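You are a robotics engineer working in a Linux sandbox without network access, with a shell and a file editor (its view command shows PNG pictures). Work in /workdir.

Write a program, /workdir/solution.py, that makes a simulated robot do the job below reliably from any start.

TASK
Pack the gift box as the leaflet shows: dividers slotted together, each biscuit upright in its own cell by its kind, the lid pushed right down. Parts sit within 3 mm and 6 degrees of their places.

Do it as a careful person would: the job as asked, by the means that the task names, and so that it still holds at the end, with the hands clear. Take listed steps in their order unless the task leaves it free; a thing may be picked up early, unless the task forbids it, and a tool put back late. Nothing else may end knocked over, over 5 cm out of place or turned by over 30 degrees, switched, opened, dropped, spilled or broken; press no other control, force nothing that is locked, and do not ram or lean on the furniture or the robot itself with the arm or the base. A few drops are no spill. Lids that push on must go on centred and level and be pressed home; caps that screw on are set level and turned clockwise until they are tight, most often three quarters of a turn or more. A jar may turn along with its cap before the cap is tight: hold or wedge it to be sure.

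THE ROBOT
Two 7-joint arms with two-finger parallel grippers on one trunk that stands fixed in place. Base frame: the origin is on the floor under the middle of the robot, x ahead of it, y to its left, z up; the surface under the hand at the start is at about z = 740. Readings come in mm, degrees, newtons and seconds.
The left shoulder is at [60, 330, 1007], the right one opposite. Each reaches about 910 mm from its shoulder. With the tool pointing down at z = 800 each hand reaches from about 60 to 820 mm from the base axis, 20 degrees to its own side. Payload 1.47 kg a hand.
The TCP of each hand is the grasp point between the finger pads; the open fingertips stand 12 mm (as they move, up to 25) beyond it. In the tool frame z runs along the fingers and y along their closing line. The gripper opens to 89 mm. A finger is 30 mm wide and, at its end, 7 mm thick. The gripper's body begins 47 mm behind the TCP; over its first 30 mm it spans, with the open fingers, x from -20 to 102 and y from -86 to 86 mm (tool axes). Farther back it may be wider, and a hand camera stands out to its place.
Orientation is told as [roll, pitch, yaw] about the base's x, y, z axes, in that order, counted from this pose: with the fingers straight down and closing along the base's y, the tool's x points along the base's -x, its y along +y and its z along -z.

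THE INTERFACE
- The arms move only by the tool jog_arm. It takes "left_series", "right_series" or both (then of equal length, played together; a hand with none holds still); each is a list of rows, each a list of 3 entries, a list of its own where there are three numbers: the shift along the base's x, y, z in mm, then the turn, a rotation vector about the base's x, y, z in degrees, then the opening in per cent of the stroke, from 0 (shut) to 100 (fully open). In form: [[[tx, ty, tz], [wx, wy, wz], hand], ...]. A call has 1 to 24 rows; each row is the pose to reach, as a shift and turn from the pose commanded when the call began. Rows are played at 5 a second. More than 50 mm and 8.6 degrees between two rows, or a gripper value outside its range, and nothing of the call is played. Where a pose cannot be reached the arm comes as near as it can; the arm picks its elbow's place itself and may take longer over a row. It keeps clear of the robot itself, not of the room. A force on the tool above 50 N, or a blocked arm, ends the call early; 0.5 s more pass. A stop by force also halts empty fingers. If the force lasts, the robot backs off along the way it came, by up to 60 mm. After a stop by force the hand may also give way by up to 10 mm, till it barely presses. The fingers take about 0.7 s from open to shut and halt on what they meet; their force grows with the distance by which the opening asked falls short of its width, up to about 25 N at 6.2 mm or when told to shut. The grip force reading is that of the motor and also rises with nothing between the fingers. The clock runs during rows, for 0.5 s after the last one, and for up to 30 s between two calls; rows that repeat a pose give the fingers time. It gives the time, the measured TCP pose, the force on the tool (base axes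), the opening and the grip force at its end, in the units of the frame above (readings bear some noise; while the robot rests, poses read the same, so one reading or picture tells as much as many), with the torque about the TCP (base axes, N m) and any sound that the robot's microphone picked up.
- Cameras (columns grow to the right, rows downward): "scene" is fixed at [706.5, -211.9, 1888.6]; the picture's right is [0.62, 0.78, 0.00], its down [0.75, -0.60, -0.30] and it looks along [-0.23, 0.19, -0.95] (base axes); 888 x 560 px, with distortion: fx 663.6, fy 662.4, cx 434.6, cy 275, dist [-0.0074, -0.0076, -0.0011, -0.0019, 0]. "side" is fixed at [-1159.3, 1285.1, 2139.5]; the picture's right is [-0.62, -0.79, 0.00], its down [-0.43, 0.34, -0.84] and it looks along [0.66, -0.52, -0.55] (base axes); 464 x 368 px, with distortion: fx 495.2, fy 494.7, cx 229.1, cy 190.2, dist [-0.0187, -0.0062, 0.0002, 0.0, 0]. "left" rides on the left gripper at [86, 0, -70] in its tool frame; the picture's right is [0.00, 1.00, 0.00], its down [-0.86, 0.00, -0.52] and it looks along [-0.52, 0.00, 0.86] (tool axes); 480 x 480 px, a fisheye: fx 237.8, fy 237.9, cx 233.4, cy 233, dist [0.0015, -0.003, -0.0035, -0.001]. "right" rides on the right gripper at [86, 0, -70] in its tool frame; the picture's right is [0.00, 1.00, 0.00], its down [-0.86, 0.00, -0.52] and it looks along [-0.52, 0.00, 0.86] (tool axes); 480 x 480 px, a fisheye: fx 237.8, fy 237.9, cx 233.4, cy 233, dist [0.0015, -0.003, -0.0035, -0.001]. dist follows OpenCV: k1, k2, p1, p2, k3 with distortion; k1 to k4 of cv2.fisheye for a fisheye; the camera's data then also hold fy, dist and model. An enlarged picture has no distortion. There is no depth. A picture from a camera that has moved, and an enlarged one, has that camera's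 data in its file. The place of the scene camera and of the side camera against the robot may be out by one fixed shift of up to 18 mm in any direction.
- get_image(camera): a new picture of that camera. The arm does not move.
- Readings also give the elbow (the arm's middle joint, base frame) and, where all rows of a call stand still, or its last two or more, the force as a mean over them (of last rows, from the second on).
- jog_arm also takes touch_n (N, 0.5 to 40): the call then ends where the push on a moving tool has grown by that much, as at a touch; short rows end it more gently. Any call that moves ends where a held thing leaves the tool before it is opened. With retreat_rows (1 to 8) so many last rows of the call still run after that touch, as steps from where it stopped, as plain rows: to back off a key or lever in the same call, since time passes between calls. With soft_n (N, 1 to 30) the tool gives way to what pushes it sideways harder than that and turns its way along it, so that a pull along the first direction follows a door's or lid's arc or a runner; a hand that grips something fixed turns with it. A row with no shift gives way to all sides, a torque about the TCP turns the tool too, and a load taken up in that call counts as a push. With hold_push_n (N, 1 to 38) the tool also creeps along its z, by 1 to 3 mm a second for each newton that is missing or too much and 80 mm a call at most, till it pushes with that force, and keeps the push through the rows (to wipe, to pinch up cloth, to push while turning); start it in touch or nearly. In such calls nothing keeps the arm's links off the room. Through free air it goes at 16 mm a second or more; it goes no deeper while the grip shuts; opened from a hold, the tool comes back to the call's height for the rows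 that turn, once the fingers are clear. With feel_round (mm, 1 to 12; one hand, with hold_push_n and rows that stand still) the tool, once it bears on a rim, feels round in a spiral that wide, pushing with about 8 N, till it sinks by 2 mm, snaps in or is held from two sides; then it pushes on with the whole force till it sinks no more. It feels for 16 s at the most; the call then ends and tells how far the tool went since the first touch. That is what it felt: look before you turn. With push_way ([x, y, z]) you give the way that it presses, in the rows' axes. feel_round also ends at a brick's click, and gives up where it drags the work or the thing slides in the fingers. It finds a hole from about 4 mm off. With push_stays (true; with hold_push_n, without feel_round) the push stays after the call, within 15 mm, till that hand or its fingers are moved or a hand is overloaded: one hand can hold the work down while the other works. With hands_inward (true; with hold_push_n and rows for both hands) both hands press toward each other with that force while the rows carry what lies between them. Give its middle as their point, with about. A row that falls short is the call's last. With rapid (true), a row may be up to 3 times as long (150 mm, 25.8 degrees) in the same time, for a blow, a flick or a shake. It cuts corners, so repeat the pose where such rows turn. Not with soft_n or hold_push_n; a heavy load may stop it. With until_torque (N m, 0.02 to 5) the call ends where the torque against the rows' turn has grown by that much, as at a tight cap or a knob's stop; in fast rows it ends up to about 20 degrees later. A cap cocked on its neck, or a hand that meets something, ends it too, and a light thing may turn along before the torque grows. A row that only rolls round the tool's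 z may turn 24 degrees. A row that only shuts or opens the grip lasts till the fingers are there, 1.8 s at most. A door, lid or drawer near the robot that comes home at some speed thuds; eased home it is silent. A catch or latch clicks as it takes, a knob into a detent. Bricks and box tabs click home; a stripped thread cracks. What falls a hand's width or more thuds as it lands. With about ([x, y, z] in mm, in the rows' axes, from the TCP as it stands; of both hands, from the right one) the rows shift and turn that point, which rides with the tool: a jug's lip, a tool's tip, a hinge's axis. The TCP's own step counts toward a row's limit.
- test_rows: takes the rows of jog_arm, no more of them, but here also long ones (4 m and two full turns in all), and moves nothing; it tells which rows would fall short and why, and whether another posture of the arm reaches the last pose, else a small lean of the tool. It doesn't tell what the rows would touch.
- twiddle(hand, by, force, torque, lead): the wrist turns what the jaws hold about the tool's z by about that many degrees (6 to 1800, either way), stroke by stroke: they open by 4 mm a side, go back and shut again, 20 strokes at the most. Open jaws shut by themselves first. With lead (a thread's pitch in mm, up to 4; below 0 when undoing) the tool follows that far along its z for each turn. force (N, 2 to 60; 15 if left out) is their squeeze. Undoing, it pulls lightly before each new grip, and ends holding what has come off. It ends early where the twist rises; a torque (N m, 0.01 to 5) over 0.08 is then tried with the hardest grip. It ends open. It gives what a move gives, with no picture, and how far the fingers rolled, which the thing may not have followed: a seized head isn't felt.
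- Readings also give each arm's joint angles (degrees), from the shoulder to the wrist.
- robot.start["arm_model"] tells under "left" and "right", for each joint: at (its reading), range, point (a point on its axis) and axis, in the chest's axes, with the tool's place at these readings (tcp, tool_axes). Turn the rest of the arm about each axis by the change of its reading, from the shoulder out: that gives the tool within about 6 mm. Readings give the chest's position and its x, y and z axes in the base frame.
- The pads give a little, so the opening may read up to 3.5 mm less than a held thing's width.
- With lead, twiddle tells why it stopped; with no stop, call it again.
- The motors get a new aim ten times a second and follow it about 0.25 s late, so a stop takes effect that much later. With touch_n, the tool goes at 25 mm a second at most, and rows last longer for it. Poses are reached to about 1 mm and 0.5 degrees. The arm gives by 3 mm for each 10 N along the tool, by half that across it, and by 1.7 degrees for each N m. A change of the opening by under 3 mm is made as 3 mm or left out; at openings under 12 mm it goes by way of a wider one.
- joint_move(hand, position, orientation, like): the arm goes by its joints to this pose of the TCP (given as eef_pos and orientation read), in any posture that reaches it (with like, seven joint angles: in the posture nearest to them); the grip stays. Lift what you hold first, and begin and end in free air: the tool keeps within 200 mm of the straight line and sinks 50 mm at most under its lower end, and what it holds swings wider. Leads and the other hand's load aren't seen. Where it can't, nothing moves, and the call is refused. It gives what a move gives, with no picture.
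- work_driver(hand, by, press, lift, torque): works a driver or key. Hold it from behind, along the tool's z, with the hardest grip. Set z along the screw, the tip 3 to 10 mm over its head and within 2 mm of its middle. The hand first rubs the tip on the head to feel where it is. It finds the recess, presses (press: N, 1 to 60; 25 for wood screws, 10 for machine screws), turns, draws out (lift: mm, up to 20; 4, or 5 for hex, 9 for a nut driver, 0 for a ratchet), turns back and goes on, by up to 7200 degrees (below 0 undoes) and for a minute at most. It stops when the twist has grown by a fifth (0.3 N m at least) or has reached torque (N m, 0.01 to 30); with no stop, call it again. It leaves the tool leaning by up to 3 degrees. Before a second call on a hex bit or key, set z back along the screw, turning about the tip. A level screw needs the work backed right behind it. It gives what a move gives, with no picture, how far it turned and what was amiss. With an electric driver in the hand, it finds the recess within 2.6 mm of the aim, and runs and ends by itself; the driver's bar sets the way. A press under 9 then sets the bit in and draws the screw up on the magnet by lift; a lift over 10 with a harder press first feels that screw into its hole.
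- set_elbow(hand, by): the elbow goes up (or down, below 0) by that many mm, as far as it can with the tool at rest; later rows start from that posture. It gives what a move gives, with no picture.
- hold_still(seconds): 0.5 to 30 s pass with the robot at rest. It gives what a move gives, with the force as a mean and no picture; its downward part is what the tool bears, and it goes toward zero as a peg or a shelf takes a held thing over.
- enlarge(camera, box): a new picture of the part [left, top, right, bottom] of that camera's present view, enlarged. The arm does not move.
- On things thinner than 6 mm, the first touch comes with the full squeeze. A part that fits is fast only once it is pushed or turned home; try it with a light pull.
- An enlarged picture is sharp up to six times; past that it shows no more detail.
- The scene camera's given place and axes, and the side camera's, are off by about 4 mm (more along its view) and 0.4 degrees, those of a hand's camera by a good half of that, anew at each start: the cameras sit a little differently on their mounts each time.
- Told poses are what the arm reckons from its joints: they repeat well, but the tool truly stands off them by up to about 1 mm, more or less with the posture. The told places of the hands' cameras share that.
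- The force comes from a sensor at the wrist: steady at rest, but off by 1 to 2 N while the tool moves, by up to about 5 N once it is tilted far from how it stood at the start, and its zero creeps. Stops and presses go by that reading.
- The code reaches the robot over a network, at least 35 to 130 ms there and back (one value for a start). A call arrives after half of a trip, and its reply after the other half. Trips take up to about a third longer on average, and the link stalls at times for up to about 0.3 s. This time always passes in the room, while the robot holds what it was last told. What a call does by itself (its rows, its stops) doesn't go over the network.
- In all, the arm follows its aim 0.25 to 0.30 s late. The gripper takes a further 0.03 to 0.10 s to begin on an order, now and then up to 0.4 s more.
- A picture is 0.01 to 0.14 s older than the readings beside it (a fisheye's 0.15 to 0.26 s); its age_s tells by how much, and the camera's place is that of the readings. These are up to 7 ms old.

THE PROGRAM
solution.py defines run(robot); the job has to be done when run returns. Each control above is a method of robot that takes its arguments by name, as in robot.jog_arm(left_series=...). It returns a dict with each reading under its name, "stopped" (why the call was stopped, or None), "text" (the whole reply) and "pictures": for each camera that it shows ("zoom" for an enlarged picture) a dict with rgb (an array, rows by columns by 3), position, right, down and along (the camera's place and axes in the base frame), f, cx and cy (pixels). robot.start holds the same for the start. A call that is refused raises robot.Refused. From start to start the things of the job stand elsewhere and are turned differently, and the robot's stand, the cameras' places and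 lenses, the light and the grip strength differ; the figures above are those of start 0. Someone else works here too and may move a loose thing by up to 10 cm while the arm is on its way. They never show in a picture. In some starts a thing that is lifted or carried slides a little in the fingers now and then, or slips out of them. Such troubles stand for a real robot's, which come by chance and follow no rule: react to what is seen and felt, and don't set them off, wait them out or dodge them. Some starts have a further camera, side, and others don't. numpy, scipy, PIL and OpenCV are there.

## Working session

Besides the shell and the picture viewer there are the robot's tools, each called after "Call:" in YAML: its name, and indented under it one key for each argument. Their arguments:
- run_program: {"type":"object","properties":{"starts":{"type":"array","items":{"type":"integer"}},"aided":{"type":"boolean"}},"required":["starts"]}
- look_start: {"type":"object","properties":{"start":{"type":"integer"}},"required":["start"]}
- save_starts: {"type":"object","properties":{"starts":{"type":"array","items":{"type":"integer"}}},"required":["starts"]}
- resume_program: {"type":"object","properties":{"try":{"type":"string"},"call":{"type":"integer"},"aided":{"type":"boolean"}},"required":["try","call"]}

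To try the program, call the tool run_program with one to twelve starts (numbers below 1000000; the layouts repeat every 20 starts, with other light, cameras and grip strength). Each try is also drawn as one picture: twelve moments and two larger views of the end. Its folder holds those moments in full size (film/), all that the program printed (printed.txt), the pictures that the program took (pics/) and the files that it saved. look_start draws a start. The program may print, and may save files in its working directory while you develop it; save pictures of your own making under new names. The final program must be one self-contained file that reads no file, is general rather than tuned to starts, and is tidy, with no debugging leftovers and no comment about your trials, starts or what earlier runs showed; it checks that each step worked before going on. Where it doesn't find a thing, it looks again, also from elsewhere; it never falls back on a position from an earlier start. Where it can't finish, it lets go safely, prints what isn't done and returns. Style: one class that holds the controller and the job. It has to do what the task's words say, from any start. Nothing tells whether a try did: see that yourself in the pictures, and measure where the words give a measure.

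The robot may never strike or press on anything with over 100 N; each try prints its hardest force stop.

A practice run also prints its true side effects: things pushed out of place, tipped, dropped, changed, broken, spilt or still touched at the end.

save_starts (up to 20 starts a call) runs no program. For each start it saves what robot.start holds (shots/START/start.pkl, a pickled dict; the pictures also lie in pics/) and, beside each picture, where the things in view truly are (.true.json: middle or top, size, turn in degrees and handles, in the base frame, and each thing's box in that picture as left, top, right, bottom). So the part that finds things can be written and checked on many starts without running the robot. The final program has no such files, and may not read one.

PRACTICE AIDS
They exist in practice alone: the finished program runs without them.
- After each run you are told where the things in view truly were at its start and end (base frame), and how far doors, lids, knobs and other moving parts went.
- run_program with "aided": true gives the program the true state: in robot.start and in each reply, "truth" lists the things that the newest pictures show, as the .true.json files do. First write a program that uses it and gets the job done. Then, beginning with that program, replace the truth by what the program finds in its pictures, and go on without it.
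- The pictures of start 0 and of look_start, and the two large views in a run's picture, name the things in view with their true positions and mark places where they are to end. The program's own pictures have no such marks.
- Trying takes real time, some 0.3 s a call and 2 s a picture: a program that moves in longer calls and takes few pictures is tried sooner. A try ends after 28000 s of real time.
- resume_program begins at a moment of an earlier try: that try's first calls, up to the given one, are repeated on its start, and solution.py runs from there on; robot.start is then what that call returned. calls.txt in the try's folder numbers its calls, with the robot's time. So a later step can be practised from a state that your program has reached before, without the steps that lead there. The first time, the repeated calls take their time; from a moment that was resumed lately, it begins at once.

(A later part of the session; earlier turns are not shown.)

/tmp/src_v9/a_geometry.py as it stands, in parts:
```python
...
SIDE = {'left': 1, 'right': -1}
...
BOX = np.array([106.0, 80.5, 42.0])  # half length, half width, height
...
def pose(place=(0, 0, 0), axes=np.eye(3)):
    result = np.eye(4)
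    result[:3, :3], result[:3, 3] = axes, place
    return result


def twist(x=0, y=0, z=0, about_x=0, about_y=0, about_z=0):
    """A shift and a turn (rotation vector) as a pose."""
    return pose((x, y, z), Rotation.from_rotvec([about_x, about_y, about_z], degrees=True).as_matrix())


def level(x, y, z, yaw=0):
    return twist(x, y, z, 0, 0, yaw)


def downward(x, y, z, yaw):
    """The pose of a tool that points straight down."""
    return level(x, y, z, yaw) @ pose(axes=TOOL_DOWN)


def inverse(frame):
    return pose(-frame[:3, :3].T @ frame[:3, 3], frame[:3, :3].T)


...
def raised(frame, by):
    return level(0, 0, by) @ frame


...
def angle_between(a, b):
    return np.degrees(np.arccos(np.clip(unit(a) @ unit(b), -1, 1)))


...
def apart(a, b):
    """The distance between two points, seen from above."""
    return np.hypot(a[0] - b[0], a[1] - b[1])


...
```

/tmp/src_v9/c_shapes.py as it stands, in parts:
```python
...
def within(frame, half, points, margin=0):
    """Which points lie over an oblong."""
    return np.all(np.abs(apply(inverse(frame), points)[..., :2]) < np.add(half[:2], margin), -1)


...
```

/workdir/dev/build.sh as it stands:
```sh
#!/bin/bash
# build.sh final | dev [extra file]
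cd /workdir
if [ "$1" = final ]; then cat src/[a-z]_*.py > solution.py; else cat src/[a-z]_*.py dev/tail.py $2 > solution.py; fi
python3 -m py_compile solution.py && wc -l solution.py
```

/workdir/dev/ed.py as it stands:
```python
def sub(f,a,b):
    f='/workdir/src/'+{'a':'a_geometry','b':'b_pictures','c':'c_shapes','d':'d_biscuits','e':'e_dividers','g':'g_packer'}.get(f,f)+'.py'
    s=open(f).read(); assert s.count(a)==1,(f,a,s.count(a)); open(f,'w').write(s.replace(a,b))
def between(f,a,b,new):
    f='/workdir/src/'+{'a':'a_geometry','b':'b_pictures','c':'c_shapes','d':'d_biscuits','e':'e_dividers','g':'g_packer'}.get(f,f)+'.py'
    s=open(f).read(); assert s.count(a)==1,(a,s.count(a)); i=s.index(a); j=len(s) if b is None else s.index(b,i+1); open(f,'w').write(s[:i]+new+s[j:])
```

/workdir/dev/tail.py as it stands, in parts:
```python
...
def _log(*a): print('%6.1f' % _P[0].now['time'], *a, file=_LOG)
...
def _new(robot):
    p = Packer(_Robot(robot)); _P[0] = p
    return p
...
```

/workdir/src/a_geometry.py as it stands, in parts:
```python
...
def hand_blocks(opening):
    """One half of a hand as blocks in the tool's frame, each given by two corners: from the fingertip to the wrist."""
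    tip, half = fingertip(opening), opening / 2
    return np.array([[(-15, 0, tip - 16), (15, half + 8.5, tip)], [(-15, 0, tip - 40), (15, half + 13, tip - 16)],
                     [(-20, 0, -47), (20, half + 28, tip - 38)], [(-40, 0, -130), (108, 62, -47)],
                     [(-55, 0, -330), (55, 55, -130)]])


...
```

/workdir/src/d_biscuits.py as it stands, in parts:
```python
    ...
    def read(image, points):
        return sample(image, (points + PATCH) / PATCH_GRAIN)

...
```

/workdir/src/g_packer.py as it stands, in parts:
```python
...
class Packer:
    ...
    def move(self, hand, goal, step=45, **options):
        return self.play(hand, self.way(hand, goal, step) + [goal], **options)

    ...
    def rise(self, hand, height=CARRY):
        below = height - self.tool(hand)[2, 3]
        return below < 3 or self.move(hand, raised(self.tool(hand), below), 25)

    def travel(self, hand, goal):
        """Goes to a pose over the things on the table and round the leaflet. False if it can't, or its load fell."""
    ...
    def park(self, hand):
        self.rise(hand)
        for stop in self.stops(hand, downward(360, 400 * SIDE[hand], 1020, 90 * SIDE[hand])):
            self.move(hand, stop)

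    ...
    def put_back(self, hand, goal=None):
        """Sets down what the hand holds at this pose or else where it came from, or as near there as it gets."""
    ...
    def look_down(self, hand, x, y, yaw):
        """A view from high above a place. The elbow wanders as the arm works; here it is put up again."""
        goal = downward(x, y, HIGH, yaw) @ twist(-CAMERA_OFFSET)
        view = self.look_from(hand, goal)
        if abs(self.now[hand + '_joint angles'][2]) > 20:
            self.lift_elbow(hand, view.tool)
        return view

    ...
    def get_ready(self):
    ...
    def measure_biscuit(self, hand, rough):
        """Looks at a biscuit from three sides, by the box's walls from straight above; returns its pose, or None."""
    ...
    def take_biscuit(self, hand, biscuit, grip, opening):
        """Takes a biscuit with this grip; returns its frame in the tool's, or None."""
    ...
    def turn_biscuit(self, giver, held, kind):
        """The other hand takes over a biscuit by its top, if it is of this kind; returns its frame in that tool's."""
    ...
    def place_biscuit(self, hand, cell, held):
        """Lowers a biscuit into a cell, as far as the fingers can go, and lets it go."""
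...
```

```bash
cd /workdir && grep PROBE runs/037_start315/log.txt | cut -c1-170
```

```text
 491.1 PROBE -73 0 90 tips 782.0 [-72.7   -0.63  65.  ]
 494.6 PROBE -72 0 90 tips 781.7 [-72.81  -1.2   64.7 ]
 498.7 PROBE -71 0 90 tips 774.5 [-70.43  -0.45  57.5 ]
 502.6 PROBE -70 0 90 tips 774.4 [-69.33   0.05  57.4 ]
 506.6 PROBE -69 0 90 tips 774.4 [-68.99   0.28  57.4 ]
 510.6 PROBE -68 0 90 tips 774.5 [-68.69  -0.25  57.5 ]
 514.6 PROBE -67 0 90 tips 774.6 [-66.04  -0.25  57.6 ]
 518.8 PROBE -66 0 90 tips 774.2 [-66.24  -0.86  57.2 ]
 522.9 PROBE -64 0 90 tips 769.1 [-64.33  -0.28  52.1 ]
 527.0 PROBE 0 -64 90 tips 782.3 [ -0.37 -64.63  65.3 ]
 531.1 PROBE 0 -63 90 tips 769.9 [  0.06 -62.88  52.9 ]
 535.2 PROBE 0 -62 90 tips 769.5 [  0.17 -61.99  52.5 ]
 539.2 PROBE 0 -61 90 tips 769.2 [ -0.72 -60.4   52.2 ]
 543.3 PROBE 0 -60 90 tips 770.1 [ -0.02 -59.4   53.1 ]
 547.4 PROBE 0 -59 90 tips 769.7 [  0.2  -59.11  52.7 ]
 551.5 PROBE 0 -57 90 tips 769.3 [  0.14 -56.9   52.3 ]
```

```bash
cd /workdir && python3 - <<'E'
exec(open('dev/ed.py').read())
sub('a','''[[(-15, 0, tip - 16), (15, half + 8.5, tip)], [(-15, 0, tip - 40), (15, half + 13, tip - 16)],''',
'''[[(-15, 0, tip - 16), (15, half + 8, tip)], [(-15, 0, tip - 40), (15, half + 13.5, tip - 7.5)],''')
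E
cat > dev/p_hand.py <<'E'
import random as _rnd
def run(robot):
    p = _new(robot); R = _rnd.SystemRandom()
    truth = [t for t in p.now['truth'] if 'biscuit' in t['name']]
    p.get_ready()
    p.look_down('left', 470, 240, 90)
    seen = lambda: [t for t in p.robot.pic['truth'] if 'biscuit' in t['name'] and not within(p.box, BOX, t['centre'])]
    cells = [(78, 0), (-78, 0), (26, 52), (-26, -52), (-26, 52), (26, -52)]
    def handle(t, lean):
        kind = t['name'].split()[0]
        others = [np.array(o['centre']) for o in seen() if apart(o['centre'], t['centre']) > 5]
        b = p.measure_biscuit('left', SimpleNamespace(kind=kind if t['tilt'] < 140 else None, place=np.array(t['centre']), others=others))
        if b is None: return
        grip = b.grip
        if lean:
            c = pose(b.place, grip[:3, :3]); turn = c @ twist(about_y=lean) @ inverse(c)
            grip = raised(turn @ grip, abs(lean) / 12); b.axis = turn[:3, :3] @ b.axis
        held = p.take_biscuit('left', b, grip, 58)
        if held is None: return
        held = p.turn_biscuit('left', held, kind)
        _log('RESULT true tilt', t['tilt'], 'lean', lean, 'passed', held is not None)
        if held is not None: p.place_biscuit('right', cells.pop(0), held)
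        for arm in SIDE: p.put_back(arm)
    for t in [t for t in seen() if t['tilt'] > 140]:
        handle(t, R.choice([0, 20, -20, 35, -35]))
    for k in range(2):
        p.look_down('left', 470, 240, 90)
        ts = [t for t in seen() if t['tilt'] < 5 and 420 < t['centre'][0] < 620]
        t = R.choice(ts); kind = t['name'].split()[0]
        b = p.measure_biscuit('left', SimpleNamespace(kind=kind, place=np.array(t['centre']), others=[]))
        if b is None or p.take_biscuit('left', b, b.grip, 58) is None: continue
        p.travel('left', downward(*b.place[:2], 880, 0 if k else 180))
        p.move('left', level(*b.place[:2], 0) @ level(0, 15, 840) @ twist(about_x=-65) @ downward(0, 0, 0, 90))
        p.grip('left', 58); p.rise('left', 930)
        p.look_down('left', 470, 240, 90)
        for t in [t for t in seen() if t['tilt'] > 60][:1]: handle(t, 0)
    for arm in SIDE: p.park(arm)
_fb = fit_biscuit
def fit_biscuit(views, kind, place, axis, spread, sway, rounds=10):
    r = _fb(views, kind, place, axis, spread, sway, rounds)
    if place[2] > 900: _log('  FIT', kind, 'score %.2f' % r.score, 'tilt %.0f' % angle_between(axis, r.axis), 'shift', (r.place - place).round(1), [v.n for v in views])
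    return r
E
dev/build.sh dev dev/p_hand.py
```

```text
1683 solution.py
```

Call:
run_program:
  starts: [66,86,106,126,146,166,35,55,75,95,115,135]
  aided: true

```text
start 66: the program ran to its end; ended at 384 s after 211 calls; force stops 0; side effects: none; picture: runs/038_start66/film.png
truly, at the start (base frame, mm): gift box middle [503.0, 29.0, 761.0], turned -178.0 degrees; long divider middle [353.0, -212.0, 762.0], turned -92.0 degrees; long divider middle [384.0, -213.0, 762.0], turned -92.0 degrees; short divider middle [415.0, -214.0, 762.0], turned -92.0 degrees; short divider middle [446.0, -215.0, 762.0], turned -92.0 degrees; short divider middle [477.0, -216.0, 762.0], turned -92.0 degrees; chocolate sandwich biscuit middle [349.0, 418.0, 766.0], turned -82.0 degrees; vanilla sandwich biscuit middle [417.0, 322.0, 766.0], turned 85.0 degrees; pistachio sandwich biscuit middle [392.0, 140.0, 756.0], turned -139.0 degrees; chocolate sandwich biscuit middle [474.0, 406.0, 766.0], turned -76.0 degrees; vanilla sandwich biscuit middle [477.0, 340.0, 766.0], turned -178.0 degrees; pistachio sandwich biscuit middle [476.0, 239.0, 766.0], turned -117.0 degrees; pistachio sandwich biscuit middle [543.0, 232.0, 766.0], turned -99.0 degrees; vanilla sandwich biscuit middle [556.0, 314.0, 766.0], turned 48.0 degrees; chocolate sandwich biscuit middle [547.0, 451.0, 766.0], turned -173.0 degrees; pistachio sandwich biscuit middle [647.0, 138.0, 756.0], turned 68.0 degrees
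truly, at the end (base frame, mm): gift box middle [503.0, 29.0, 761.0], turned -178.0 degrees; long divider middle [353.0, -212.0, 762.0], turned -92.0 degrees; long divider middle [384.0, -213.0, 762.0], turned -92.0 degrees; short divider middle [415.0, -214.0, 762.0], turned -92.0 degrees; short divider middle [446.0, -215.0, 762.0], turned -92.0 degrees; short divider middle [477.0, -216.0, 762.0], turned -92.0 degrees; chocolate sandwich biscuit middle [349.0, 418.0, 766.0], turned -82.0 degrees; vanilla sandwich biscuit middle [417.0, 322.0, 766.0], turned 85.0 degrees; pistachio sandwich biscuit middle [426.0, 26.0, 760.0], turned -44.0 degrees; chocolate sandwich biscuit middle [473.0, 408.0, 766.0], turned -75.0 degrees; vanilla sandwich biscuit middle [528.0, 82.0, 760.0], turned -12.0 degrees; pistachio sandwich biscuit middle [476.0, 239.0, 766.0], turned -117.0 degrees; pistachio sandwich biscuit middle [543.0, 232.0, 766.0], turned -99.0 degrees; vanilla sandwich biscuit middle [548.0, 334.0, 769.0], turned 3.0 degrees; chocolate sandwich biscuit middle [547.0, 451.0, 766.0], turned -173.0 degrees; pistachio sandwich biscuit middle [582.0, 29.0, 760.0], turned -73.0 degrees

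start 86: the program ran to its end; ended at 344 s after 223 calls; force stops 0; side effects: none; picture: runs/038_start86/film.png
truly, at the start (base frame, mm): gift box middle [503.0, 29.0, 761.0], turned -178.0 degrees; long divider middle [353.0, -212.0, 762.0], turned -92.0 degrees; long divider middle [384.0, -213.0, 762.0], turned -92.0 degrees; short divider middle [415.0, -214.0, 762.0], turned -92.0 degrees; short divider middle [446.0, -215.0, 762.0], turned -92.0 degrees; short divider middle [477.0, -216.0, 762.0], turned -92.0 degrees; chocolate sandwich biscuit middle [349.0, 418.0, 766.0], turned -82.0 degrees; vanilla sandwich biscuit middle [417.0, 322.0, 766.0], turned 85.0 degrees; pistachio sandwich biscuit middle [392.0, 140.0, 756.0], turned -139.0 degrees; chocolate sandwich biscuit middle [474.0, 406.0, 766.0], turned -76.0 degrees; vanilla sandwich biscuit middle [477.0, 340.0, 766.0], turned -178.0 degrees; pistachio sandwich biscuit middle [476.0, 239.0, 766.0], turned -117.0 degrees; pistachio sandwich biscuit middle [543.0, 232.0, 766.0], turned -99.0 degrees; vanilla sandwich biscuit middle [556.0, 314.0, 766.0], turned 48.0 degrees; chocolate sandwich biscuit middle [547.0, 451.0, 766.0], turned -173.0 degrees; pistachio sandwich biscuit middle [647.0, 138.0, 756.0], turned 68.0 degrees
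truly, at the end (base frame, mm): gift box middle [503.0, 29.0, 761.0], turned -178.0 degrees; long divider middle [353.0, -212.0, 762.0], turned -92.0 degrees; long divider middle [384.0, -213.0, 762.0], turned -92.0 degrees; short divider middle [415.0, -214.0, 762.0], turned -92.0 degrees; short divider middle [446.0, -215.0, 762.0], turned -92.0 degrees; short divider middle [477.0, -216.0, 762.0], turned -92.0 degrees; chocolate sandwich biscuit middle [349.0, 418.0, 766.0], turned -82.0 degrees; vanilla sandwich biscuit middle [417.0, 322.0, 766.0], turned 85.0 degrees; pistachio sandwich biscuit middle [537.0, 24.0, 760.0], turned -18.0 degrees; chocolate sandwich biscuit middle [474.0, 406.0, 766.0], turned -76.0 degrees; vanilla sandwich biscuit middle [477.0, 340.0, 766.0], turned -178.0 degrees; pistachio sandwich biscuit middle [476.0, 239.0, 766.0], turned -117.0 degrees; pistachio sandwich biscuit middle [543.0, 232.0, 766.0], turned -99.0 degrees; vanilla sandwich biscuit middle [547.0, 347.0, 766.0], turned -8.0 degrees; chocolate sandwich biscuit middle [537.0, 548.0, 756.0], turned 169.0 degrees; pistachio sandwich biscuit middle [663.0, 61.0, 756.0], turned 72.0 degrees

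start 106: the program ran to its end; ended at 428 s after 244 calls; force stops 0; side effects: none; picture: runs/038_start106/film.png
truly, at the start (base frame, mm): gift box middle [503.0, 29.0, 761.0], turned -178.0 degrees; long divider middle [353.0, -212.0, 762.0], turned -92.0 degrees; long divider middle [384.0, -213.0, 762.0], turned -92.0 degrees; short divider middle [415.0, -214.0, 762.0], turned -92.0 degrees; short divider middle [446.0, -215.0, 762.0], turned -92.0 degrees; short divider middle [477.0, -216.0, 762.0], turned -92.0 degrees; chocolate sandwich biscuit middle [349.0, 418.0, 766.0], turned -82.0 degrees; vanilla sandwich biscuit middle [417.0, 322.0, 766.0], turned 85.0 degrees; pistachio sandwich biscuit middle [392.0, 140.0, 756.0], turned -139.0 degrees; chocolate sandwich biscuit middle [474.0, 406.0, 766.0], turned -76.0 degrees; vanilla sandwich biscuit middle [477.0, 340.0, 766.0], turned -178.0 degrees; pistachio sandwich biscuit middle [476.0, 239.0, 766.0], turned -117.0 degrees; pistachio sandwich biscuit middle [543.0, 232.0, 766.0], turned -99.0 degrees; vanilla sandwich biscuit middle [556.0, 314.0, 766.0], turned 48.0 degrees; chocolate sandwich biscuit middle [547.0, 451.0, 766.0], turned -173.0 degrees; pistachio sandwich biscuit middle [647.0, 138.0, 756.0], turned 68.0 degrees
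truly, at the end (base frame, mm): gift box middle [503.0, 29.0, 761.0], turned -178.0 degrees; long divider middle [353.0, -212.0, 762.0], turned -92.0 degrees; long divider middle [384.0, -213.0, 762.0], turned -92.0 degrees; short divider middle [415.0, -214.0, 762.0], turned -92.0 degrees; short divider middle [446.0, -215.0, 762.0], turned -92.0 degrees; short divider middle [477.0, -216.0, 762.0], turned -92.0 degrees; chocolate sandwich biscuit middle [349.0, 418.0, 766.0], turned -82.0 degrees; vanilla sandwich biscuit middle [417.0, 322.0, 766.0], turned 85.0 degrees; pistachio sandwich biscuit middle [541.0, 24.0, 760.0], turned -17.0 degrees; chocolate sandwich biscuit middle [473.0, 408.0, 766.0], turned -74.0 degrees; vanilla sandwich biscuit middle [505.0, 380.0, 766.0], turned 146.0 degrees; pistachio sandwich biscuit middle [476.0, 239.0, 766.0], turned -117.0 degrees; pistachio sandwich biscuit middle [543.0, 232.0, 766.0], turned -99.0 degrees; vanilla sandwich biscuit middle [556.0, 314.0, 766.0], turned 48.0 degrees; chocolate sandwich biscuit middle [537.0, 522.0, 760.0], turned 166.0 degrees; pistachio sandwich biscuit middle [648.0, 138.0, 756.0], turned 68.0 degrees

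start 126: the program ran to its end; ended at 321 s after 188 calls; force stops 0; side effects: none; picture: runs/038_start126/film.png
truly, at the start (base frame, mm): gift box middle [503.0, 29.0, 761.0], turned -178.0 degrees; long divider middle [353.0, -212.0, 762.0], turned -92.0 degrees; long divider middle [384.0, -213.0, 762.0], turned -92.0 degrees; short divider middle [415.0, -214.0, 762.0], turned -92.0 degrees; short divider middle [446.0, -215.0, 762.0], turned -92.0 degrees; short divider middle [477.0, -216.0, 762.0], turned -92.0 degrees; chocolate sandwich biscuit middle [349.0, 418.0, 766.0], turned -82.0 degrees; vanilla sandwich biscuit middle [417.0, 322.0, 766.0], turned 85.0 degrees; pistachio sandwich biscuit middle [392.0, 140.0, 756.0], turned -139.0 degrees; chocolate sandwich biscuit middle [474.0, 406.0, 766.0], turned -76.0 degrees; vanilla sandwich biscuit middle [477.0, 340.0, 766.0], turned -178.0 degrees; pistachio sandwich biscuit middle [476.0, 239.0, 766.0], turned -117.0 degrees; pistachio sandwich biscuit middle [543.0, 232.0, 766.0], turned -99.0 degrees; vanilla sandwich biscuit middle [556.0, 314.0, 766.0], turned 48.0 degrees; chocolate sandwich biscuit middle [547.0, 451.0, 766.0], turned -173.0 degrees; pistachio sandwich biscuit middle [647.0, 138.0, 756.0], turned 68.0 degrees
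truly, at the end (base frame, mm): gift box middle [500.0, 31.0, 761.0], turned -178.0 degrees; long divider middle [353.0, -212.0, 762.0], turned -92.0 degrees; long divider middle [384.0, -213.0, 762.0], turned -92.0 degrees; short divider middle [415.0, -214.0, 762.0], turned -92.0 degrees; short divider middle [446.0, -215.0, 762.0], turned -92.0 degrees; short divider middle [477.0, -216.0, 762.0], turned -92.0 degrees; chocolate sandwich biscuit middle [349.0, 418.0, 766.0], turned -82.0 degrees; vanilla sandwich biscuit middle [417.0, 322.0, 766.0], turned 85.0 degrees; pistachio sandwich biscuit middle [424.0, 23.0, 760.0], turned 133.0 degrees; chocolate sandwich biscuit middle [474.0, 406.0, 766.0], turned -76.0 degrees; vanilla sandwich biscuit middle [477.0, 340.0, 766.0], turned -178.0 degrees; pistachio sandwich biscuit middle [476.0, 239.0, 766.0], turned -117.0 degrees; pistachio sandwich biscuit middle [543.0, 232.0, 766.0], turned -99.0 degrees; vanilla sandwich biscuit middle [430.0, 79.0, 760.0], turned -27.0 degrees; chocolate sandwich biscuit middle [535.0, 554.0, 756.0], turned 179.0 degrees; pistachio sandwich biscuit middle [576.0, 35.0, 760.0], turned -70.0 degrees

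start 146: the program ran to its end; ended at 369 s after 205 calls; force stops 0; side effects: none; picture: runs/038_start146/film.png
truly, at the start (base frame, mm): gift box middle [503.0, 29.0, 761.0], turned -178.0 degrees; long divider middle [353.0, -212.0, 762.0], turned -92.0 degrees; long divider middle [384.0, -213.0, 762.0], turned -92.0 degrees; short divider middle [415.0, -214.0, 762.0], turned -92.0 degrees; short divider middle [446.0, -215.0, 762.0], turned -92.0 degrees; short divider middle [477.0, -216.0, 762.0], turned -92.0 degrees; chocolate sandwich biscuit middle [349.0, 418.0, 766.0], turned -82.0 degrees; vanilla sandwich biscuit middle [417.0, 322.0, 766.0], turned 85.0 degrees; pistachio sandwich biscuit middle [392.0, 140.0, 756.0], turned -139.0 degrees; chocolate sandwich biscuit middle [474.0, 406.0, 766.0], turned -76.0 degrees; vanilla sandwich biscuit middle [477.0, 340.0, 766.0], turned -178.0 degrees; pistachio sandwich biscuit middle [476.0, 239.0, 766.0], turned -117.0 degrees; pistachio sandwich biscuit middle [543.0, 232.0, 766.0], turned -99.0 degrees; vanilla sandwich biscuit middle [556.0, 314.0, 766.0], turned 48.0 degrees; chocolate sandwich biscuit middle [547.0, 451.0, 766.0], turned -173.0 degrees; pistachio sandwich biscuit middle [647.0, 138.0, 756.0], turned 68.0 degrees
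truly, at the end (base frame, mm): gift box middle [502.0, 29.0, 761.0], turned -178.0 degrees; long divider middle [353.0, -212.0, 762.0], turned -92.0 degrees; long divider middle [384.0, -213.0, 762.0], turned -92.0 degrees; short divider middle [415.0, -214.0, 762.0], turned -92.0 degrees; short divider middle [446.0, -215.0, 762.0], turned -92.0 degrees; short divider middle [477.0, -216.0, 762.0], turned -92.0 degrees; chocolate sandwich biscuit middle [349.0, 418.0, 766.0], turned -82.0 degrees; vanilla sandwich biscuit middle [417.0, 322.0, 766.0], turned 85.0 degrees; pistachio sandwich biscuit middle [425.0, 22.0, 760.0], turned 138.0 degrees; chocolate sandwich biscuit middle [474.0, 406.0, 766.0], turned -76.0 degrees; vanilla sandwich biscuit middle [477.0, 340.0, 766.0], turned -178.0 degrees; pistachio sandwich biscuit middle [523.0, 81.0, 760.0], turned -132.0 degrees; pistachio sandwich biscuit middle [543.0, 232.0, 766.0], turned -99.0 degrees; vanilla sandwich biscuit middle [556.0, 314.0, 766.0], turned 48.0 degrees; chocolate sandwich biscuit middle [548.0, 522.0, 760.0], turned 177.0 degrees; pistachio sandwich biscuit middle [578.0, 35.0, 760.0], turned -71.0 degrees

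start 166: the program ran to its end; ended at 421 s after 256 calls; force stops 0; side effects: none; picture: runs/038_start166/film.png
truly, at the start (base frame, mm): gift box middle [503.0, 29.0, 761.0], turned -178.0 degrees; long divider middle [353.0, -212.0, 762.0], turned -92.0 degrees; long divider middle [384.0, -213.0, 762.0], turned -92.0 degrees; short divider middle [415.0, -214.0, 762.0], turned -92.0 degrees; short divider middle [446.0, -215.0, 762.0], turned -92.0 degrees; short divider middle [477.0, -216.0, 762.0], turned -92.0 degrees; chocolate sandwich biscuit middle [349.0, 418.0, 766.0], turned -82.0 degrees; vanilla sandwich biscuit middle [417.0, 322.0, 766.0], turned 85.0 degrees; pistachio sandwich biscuit middle [392.0, 140.0, 756.0], turned -139.0 degrees; chocolate sandwich biscuit middle [474.0, 406.0, 766.0], turned -76.0 degrees; vanilla sandwich biscuit middle [477.0, 340.0, 766.0], turned -178.0 degrees; pistachio sandwich biscuit middle [476.0, 239.0, 766.0], turned -117.0 degrees; pistachio sandwich biscuit middle [543.0, 232.0, 766.0], turned -99.0 degrees; vanilla sandwich biscuit middle [556.0, 314.0, 766.0], turned 48.0 degrees; chocolate sandwich biscuit middle [547.0, 451.0, 766.0], turned -173.0 degrees; pistachio sandwich biscuit middle [647.0, 138.0, 756.0], turned 68.0 degrees
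truly, at the end (base frame, mm): gift box middle [507.0, 33.0, 761.0], turned -179.0 degrees; long divider middle [353.0, -212.0, 762.0], turned -92.0 degrees; long divider middle [384.0, -213.0, 762.0], turned -92.0 degrees; short divider middle [415.0, -214.0, 762.0], turned -92.0 degrees; short divider middle [446.0, -215.0, 762.0], turned -92.0 degrees; short divider middle [477.0, -216.0, 762.0], turned -92.0 degrees; chocolate sandwich biscuit middle [349.0, 418.0, 766.0], turned -82.0 degrees; vanilla sandwich biscuit middle [417.0, 322.0, 766.0], turned 85.0 degrees; pistachio sandwich biscuit middle [541.0, 24.0, 760.0], turned -23.0 degrees; chocolate sandwich biscuit middle [422.0, 380.0, 770.0], turned -174.0 degrees; vanilla sandwich biscuit middle [500.0, 375.0, 766.0], turned 144.0 degrees; pistachio sandwich biscuit middle [406.0, 263.0, 766.0], turned -123.0 degrees; pistachio sandwich biscuit middle [543.0, 232.0, 766.0], turned -99.0 degrees; vanilla sandwich biscuit middle [556.0, 314.0, 766.0], turned 48.0 degrees; chocolate sandwich biscuit middle [547.0, 451.0, 766.0], turned -173.0 degrees; pistachio sandwich biscuit middle [507.0, 74.0, 760.0], turned 116.0 degrees

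start 35: the program ran to its end; ended at 270 s after 160 calls; force stops 0; side effects: none; picture: runs/038_start35/film.png
truly, at the start (base frame, mm): gift box middle [537.0, -21.0, 761.0], turned -110.0 degrees; long divider middle [290.0, -335.0, 762.0], turned -85.0 degrees; long divider middle [321.0, -332.0, 762.0], turned -85.0 degrees; short divider middle [352.0, -329.0, 762.0], turned -85.0 degrees; short divider middle [383.0, -327.0, 762.0], turned -85.0 degrees; short divider middle [414.0, -324.0, 762.0], turned -85.0 degrees; chocolate sandwich biscuit middle [304.0, 401.0, 766.0], turned -111.0 degrees; vanilla sandwich biscuit middle [319.0, 255.0, 766.0], turned -26.0 degrees; pistachio sandwich biscuit middle [298.0, 137.0, 761.0], turned -19.0 degrees; chocolate sandwich biscuit middle [413.0, 373.0, 766.0], turned 157.0 degrees; vanilla sandwich biscuit middle [410.0, 288.0, 766.0], turned -180.0 degrees; pistachio sandwich biscuit middle [381.0, 164.0, 766.0], turned -50.0 degrees; pistachio sandwich biscuit middle [467.0, 195.0, 766.0], turned -113.0 degrees; vanilla sandwich biscuit middle [486.0, 286.0, 766.0], turned -111.0 degrees; chocolate sandwich biscuit middle [488.0, 484.0, 756.0], turned -165.0 degrees; pistachio sandwich biscuit middle [588.0, 179.0, 766.0], turned 40.0 degrees
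truly, at the end (base frame, mm): gift box middle [537.0, -21.0, 761.0], turned -110.0 degrees; long divider middle [290.0, -335.0, 762.0], turned -85.0 degrees; long divider middle [321.0, -332.0, 762.0], turned -85.0 degrees; short divider middle [352.0, -329.0, 762.0], turned -85.0 degrees; short divider middle [383.0, -327.0, 762.0], turned -85.0 degrees; short divider middle [414.0, -324.0, 762.0], turned -85.0 degrees; chocolate sandwich biscuit middle [304.0, 401.0, 766.0], turned -111.0 degrees; vanilla sandwich biscuit middle [319.0, 255.0, 766.0], turned -26.0 degrees; pistachio sandwich biscuit middle [298.0, 137.0, 761.0], turned -18.0 degrees; chocolate sandwich biscuit middle [413.0, 373.0, 766.0], turned 157.0 degrees; vanilla sandwich biscuit middle [410.0, 288.0, 766.0], turned -180.0 degrees; pistachio sandwich biscuit middle [381.0, 164.0, 766.0], turned -50.0 degrees; pistachio sandwich biscuit middle [508.0, -96.0, 760.0], turned -49.0 degrees; vanilla sandwich biscuit middle [468.0, 276.0, 766.0], turned -149.0 degrees; chocolate sandwich biscuit middle [559.0, 56.0, 760.0], turned -102.0 degrees; pistachio sandwich biscuit middle [588.0, 179.0, 766.0], turned 40.0 degrees

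start 55: the program ran to its end; ended at 338 s after 194 calls; force stops 0; side effects: none; picture: runs/038_start55/film.png
truly, at the start (base frame, mm): gift box middle [537.0, -21.0, 761.0], turned -110.0 degrees; long divider middle [290.0, -335.0, 762.0], turned -85.0 degrees; long divider middle [321.0, -332.0, 762.0], turned -85.0 degrees; short divider middle [352.0, -329.0, 762.0], turned -85.0 degrees; short divider middle [383.0, -327.0, 762.0], turned -85.0 degrees; short divider middle [414.0, -324.0, 762.0], turned -85.0 degrees; chocolate sandwich biscuit middle [304.0, 401.0, 766.0], turned -111.0 degrees; vanilla sandwich biscuit middle [319.0, 255.0, 766.0], turned -26.0 degrees; pistachio sandwich biscuit middle [298.0, 137.0, 761.0], turned -19.0 degrees; chocolate sandwich biscuit middle [413.0, 373.0, 766.0], turned 157.0 degrees; vanilla sandwich biscuit middle [410.0, 288.0, 766.0], turned -180.0 degrees; pistachio sandwich biscuit middle [381.0, 164.0, 766.0], turned -50.0 degrees; pistachio sandwich biscuit middle [467.0, 195.0, 766.0], turned -113.0 degrees; vanilla sandwich biscuit middle [486.0, 286.0, 766.0], turned -111.0 degrees; chocolate sandwich biscuit middle [488.0, 484.0, 756.0], turned -165.0 degrees; pistachio sandwich biscuit middle [588.0, 179.0, 766.0], turned 40.0 degrees
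truly, at the end (base frame, mm): gift box middle [537.0, -21.0, 761.0], turned -110.0 degrees; long divider middle [290.0, -335.0, 762.0], turned -85.0 degrees; long divider middle [321.0, -332.0, 762.0], turned -85.0 degrees; short divider middle [352.0, -329.0, 762.0], turned -85.0 degrees; short divider middle [383.0, -327.0, 762.0], turned -85.0 degrees; short divider middle [414.0, -324.0, 762.0], turned -85.0 degrees; chocolate sandwich biscuit middle [304.0, 401.0, 766.0], turned -111.0 degrees; vanilla sandwich biscuit middle [319.0, 255.0, 766.0], turned -26.0 degrees; pistachio sandwich biscuit middle [298.0, 137.0, 761.0], turned -18.0 degrees; chocolate sandwich biscuit middle [413.0, 373.0, 766.0], turned 157.0 degrees; vanilla sandwich biscuit middle [410.0, 288.0, 766.0], turned -180.0 degrees; pistachio sandwich biscuit middle [381.0, 164.0, 766.0], turned -50.0 degrees; pistachio sandwich biscuit middle [504.0, -87.0, 760.0], turned 133.0 degrees; vanilla sandwich biscuit middle [486.0, 286.0, 766.0], turned -111.0 degrees; chocolate sandwich biscuit middle [566.0, 54.0, 760.0], turned -102.0 degrees; pistachio sandwich biscuit middle [496.0, 23.0, 760.0], turned -23.0 degrees

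start 75: the program ran to its end; ended at 335 s after 197 calls; force stops 0; side effects: none; picture: runs/038_start75/film.png
truly, at the start (base frame, mm): gift box middle [537.0, -21.0, 761.0], turned -110.0 degrees; long divider middle [290.0, -335.0, 762.0], turned -85.0 degrees; long divider middle [321.0, -332.0, 762.0], turned -85.0 degrees; short divider middle [352.0, -329.0, 762.0], turned -85.0 degrees; short divider middle [383.0, -327.0, 762.0], turned -85.0 degrees; short divider middle [414.0, -324.0, 762.0], turned -85.0 degrees; chocolate sandwich biscuit middle [304.0, 401.0, 766.0], turned -111.0 degrees; vanilla sandwich biscuit middle [319.0, 255.0, 766.0], turned -26.0 degrees; pistachio sandwich biscuit middle [298.0, 137.0, 761.0], turned -19.0 degrees; chocolate sandwich biscuit middle [413.0, 373.0, 766.0], turned 157.0 degrees; vanilla sandwich biscuit middle [410.0, 288.0, 766.0], turned -180.0 degrees; pistachio sandwich biscuit middle [381.0, 164.0, 766.0], turned -50.0 degrees; pistachio sandwich biscuit middle [467.0, 195.0, 766.0], turned -113.0 degrees; vanilla sandwich biscuit middle [486.0, 286.0, 766.0], turned -111.0 degrees; chocolate sandwich biscuit middle [488.0, 484.0, 756.0], turned -165.0 degrees; pistachio sandwich biscuit middle [588.0, 179.0, 766.0], turned 40.0 degrees
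truly, at the end (base frame, mm): gift box middle [537.0, -21.0, 761.0], turned -110.0 degrees; long divider middle [290.0, -335.0, 762.0], turned -85.0 degrees; long divider middle [321.0, -332.0, 762.0], turned -85.0 degrees; short divider middle [352.0, -329.0, 762.0], turned -85.0 degrees; short divider middle [383.0, -327.0, 762.0], turned -85.0 degrees; short divider middle [414.0, -324.0, 762.0], turned -85.0 degrees; chocolate sandwich biscuit middle [304.0, 401.0, 766.0], turned -111.0 degrees; vanilla sandwich biscuit middle [319.0, 255.0, 766.0], turned -26.0 degrees; pistachio sandwich biscuit middle [298.0, 137.0, 761.0], turned -18.0 degrees; chocolate sandwich biscuit middle [413.0, 373.0, 766.0], turned 157.0 degrees; vanilla sandwich biscuit middle [410.0, 288.0, 766.0], turned -180.0 degrees; pistachio sandwich biscuit middle [381.0, 164.0, 766.0], turned -50.0 degrees; pistachio sandwich biscuit middle [467.0, 195.0, 766.0], turned -113.0 degrees; vanilla sandwich biscuit middle [494.0, 25.0, 760.0], turned 135.0 degrees; chocolate sandwich biscuit middle [559.0, 54.0, 760.0], turned 83.0 degrees; pistachio sandwich biscuit middle [511.0, -96.0, 760.0], turned 76.0 degrees

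start 95: the program ran to its end; ended at 337 s after 198 calls; force stops 0; side effects: none; picture: runs/038_start95/film.png
truly, at the start (base frame, mm): gift box middle [537.0, -21.0, 761.0], turned -110.0 degrees; long divider middle [290.0, -335.0, 762.0], turned -85.0 degrees; long divider middle [321.0, -332.0, 762.0], turned -85.0 degrees; short divider middle [352.0, -329.0, 762.0], turned -85.0 degrees; short divider middle [383.0, -327.0, 762.0], turned -85.0 degrees; short divider middle [414.0, -324.0, 762.0], turned -85.0 degrees; chocolate sandwich biscuit middle [304.0, 401.0, 766.0], turned -111.0 degrees; vanilla sandwich biscuit middle [319.0, 255.0, 766.0], turned -26.0 degrees; pistachio sandwich biscuit middle [298.0, 137.0, 761.0], turned -19.0 degrees; chocolate sandwich biscuit middle [413.0, 373.0, 766.0], turned 157.0 degrees; vanilla sandwich biscuit middle [410.0, 288.0, 766.0], turned -180.0 degrees; pistachio sandwich biscuit middle [381.0, 164.0, 766.0], turned -50.0 degrees; pistachio sandwich biscuit middle [467.0, 195.0, 766.0], turned -113.0 degrees; vanilla sandwich biscuit middle [486.0, 286.0, 766.0], turned -111.0 degrees; chocolate sandwich biscuit middle [488.0, 484.0, 756.0], turned -165.0 degrees; pistachio sandwich biscuit middle [588.0, 179.0, 766.0], turned 40.0 degrees
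truly, at the end (base frame, mm): gift box middle [537.0, -21.0, 761.0], turned -110.0 degrees; long divider middle [290.0, -335.0, 762.0], turned -85.0 degrees; long divider middle [321.0, -332.0, 762.0], turned -85.0 degrees; short divider middle [352.0, -329.0, 762.0], turned -85.0 degrees; short divider middle [383.0, -327.0, 762.0], turned -85.0 degrees; short divider middle [414.0, -324.0, 762.0], turned -85.0 degrees; chocolate sandwich biscuit middle [304.0, 401.0, 766.0], turned -111.0 degrees; vanilla sandwich biscuit middle [319.0, 255.0, 766.0], turned -26.0 degrees; pistachio sandwich biscuit middle [298.0, 137.0, 761.0], turned -18.0 degrees; chocolate sandwich biscuit middle [413.0, 373.0, 766.0], turned 157.0 degrees; vanilla sandwich biscuit middle [410.0, 288.0, 766.0], turned -180.0 degrees; pistachio sandwich biscuit middle [381.0, 164.0, 766.0], turned -50.0 degrees; pistachio sandwich biscuit middle [496.0, 19.0, 760.0], turned 25.0 degrees; vanilla sandwich biscuit middle [486.0, 286.0, 766.0], turned -111.0 degrees; chocolate sandwich biscuit middle [561.0, 53.0, 760.0], turned 77.0 degrees; pistachio sandwich biscuit middle [509.0, -97.0, 760.0], turned 55.0 degrees

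start 115: the program ran to its end; ended at 350 s after 197 calls; force stops 0; side effects: none; picture: runs/038_start115/film.png
truly, at the start (base frame, mm): gift box middle [537.0, -21.0, 761.0], turned -110.0 degrees; long divider middle [291.0, -335.0, 762.0], turned -85.0 degrees; long divider middle [321.0, -332.0, 762.0], turned -85.0 degrees; short divider middle [352.0, -329.0, 762.0], turned -85.0 degrees; short divider middle [383.0, -327.0, 762.0], turned -85.0 degrees; short divider middle [414.0, -324.0, 762.0], turned -85.0 degrees; chocolate sandwich biscuit middle [303.0, 401.0, 766.0], turned -111.0 degrees; vanilla sandwich biscuit middle [319.0, 255.0, 766.0], turned -26.0 degrees; pistachio sandwich biscuit middle [298.0, 137.0, 761.0], turned -19.0 degrees; chocolate sandwich biscuit middle [413.0, 373.0, 766.0], turned 157.0 degrees; vanilla sandwich biscuit middle [410.0, 288.0, 766.0], turned -180.0 degrees; pistachio sandwich biscuit middle [381.0, 164.0, 766.0], turned -50.0 degrees; pistachio sandwich biscuit middle [467.0, 195.0, 766.0], turned -113.0 degrees; vanilla sandwich biscuit middle [486.0, 286.0, 766.0], turned -111.0 degrees; chocolate sandwich biscuit middle [488.0, 485.0, 756.0], turned -165.0 degrees; pistachio sandwich biscuit middle [588.0, 179.0, 766.0], turned 40.0 degrees
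truly, at the end (base frame, mm): gift box middle [537.0, -21.0, 761.0], turned -110.0 degrees; long divider middle [291.0, -335.0, 762.0], turned -85.0 degrees; long divider middle [321.0, -332.0, 762.0], turned -85.0 degrees; short divider middle [352.0, -329.0, 762.0], turned -85.0 degrees; short divider middle [383.0, -327.0, 762.0], turned -85.0 degrees; short divider middle [414.0, -324.0, 762.0], turned -85.0 degrees; chocolate sandwich biscuit middle [303.0, 401.0, 766.0], turned -111.0 degrees; vanilla sandwich biscuit middle [319.0, 255.0, 766.0], turned -26.0 degrees; pistachio sandwich biscuit middle [298.0, 137.0, 761.0], turned -18.0 degrees; chocolate sandwich biscuit middle [413.0, 373.0, 766.0], turned 157.0 degrees; vanilla sandwich biscuit middle [410.0, 288.0, 766.0], turned -180.0 degrees; pistachio sandwich biscuit middle [381.0, 164.0, 766.0], turned -50.0 degrees; pistachio sandwich biscuit middle [510.0, -96.0, 760.0], turned 130.0 degrees; vanilla sandwich biscuit middle [500.0, 24.0, 760.0], turned 174.0 degrees; chocolate sandwich biscuit middle [568.0, 54.0, 760.0], turned -101.0 degrees; pistachio sandwich biscuit middle [588.0, 179.0, 766.0], turned 40.0 degrees

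start 135: the program ran to its end; ended at 352 s after 198 calls; force stops 0; side effects: none; picture: runs/038_start135/film.png
truly, at the start (base frame, mm): gift box middle [537.0, -21.0, 761.0], turned -110.0 degrees; long divider middle [290.0, -335.0, 762.0], turned -85.0 degrees; long divider middle [321.0, -332.0, 762.0], turned -85.0 degrees; short divider middle [352.0, -329.0, 762.0], turned -85.0 degrees; short divider middle [383.0, -327.0, 762.0], turned -85.0 degrees; short divider middle [414.0, -324.0, 762.0], turned -85.0 degrees; chocolate sandwich biscuit middle [304.0, 401.0, 766.0], turned -111.0 degrees; vanilla sandwich biscuit middle [319.0, 255.0, 766.0], turned -26.0 degrees; pistachio sandwich biscuit middle [298.0, 137.0, 761.0], turned -19.0 degrees; chocolate sandwich biscuit middle [413.0, 373.0, 766.0], turned 157.0 degrees; vanilla sandwich biscuit middle [410.0, 288.0, 766.0], turned -180.0 degrees; pistachio sandwich biscuit middle [381.0, 164.0, 766.0], turned -50.0 degrees; pistachio sandwich biscuit middle [467.0, 195.0, 766.0], turned -113.0 degrees; vanilla sandwich biscuit middle [486.0, 286.0, 766.0], turned -111.0 degrees; chocolate sandwich biscuit middle [488.0, 484.0, 756.0], turned -165.0 degrees; pistachio sandwich biscuit middle [588.0, 179.0, 766.0], turned 40.0 degrees
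truly, at the end (base frame, mm): gift box middle [537.0, -21.0, 761.0], turned -110.0 degrees; long divider middle [290.0, -335.0, 762.0], turned -85.0 degrees; long divider middle [321.0, -332.0, 762.0], turned -85.0 degrees; short divider middle [352.0, -329.0, 762.0], turned -85.0 degrees; short divider middle [383.0, -327.0, 762.0], turned -85.0 degrees; short divider middle [414.0, -324.0, 762.0], turned -85.0 degrees; chocolate sandwich biscuit middle [304.0, 401.0, 766.0], turned -111.0 degrees; vanilla sandwich biscuit middle [319.0, 255.0, 766.0], turned -26.0 degrees; pistachio sandwich biscuit middle [298.0, 137.0, 761.0], turned -18.0 degrees; chocolate sandwich biscuit middle [413.0, 373.0, 766.0], turned 157.0 degrees; vanilla sandwich biscuit middle [410.0, 288.0, 766.0], turned -180.0 degrees; pistachio sandwich biscuit middle [381.0, 164.0, 766.0], turned -50.0 degrees; pistachio sandwich biscuit middle [510.0, -96.0, 760.0], turned 130.0 degrees; vanilla sandwich biscuit middle [498.0, 21.0, 760.0], turned 118.0 degrees; chocolate sandwich biscuit middle [565.0, 52.0, 760.0], turned 77.0 degrees; pistachio sandwich biscuit middle [588.0, 179.0, 766.0], turned 40.0 degrees
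```

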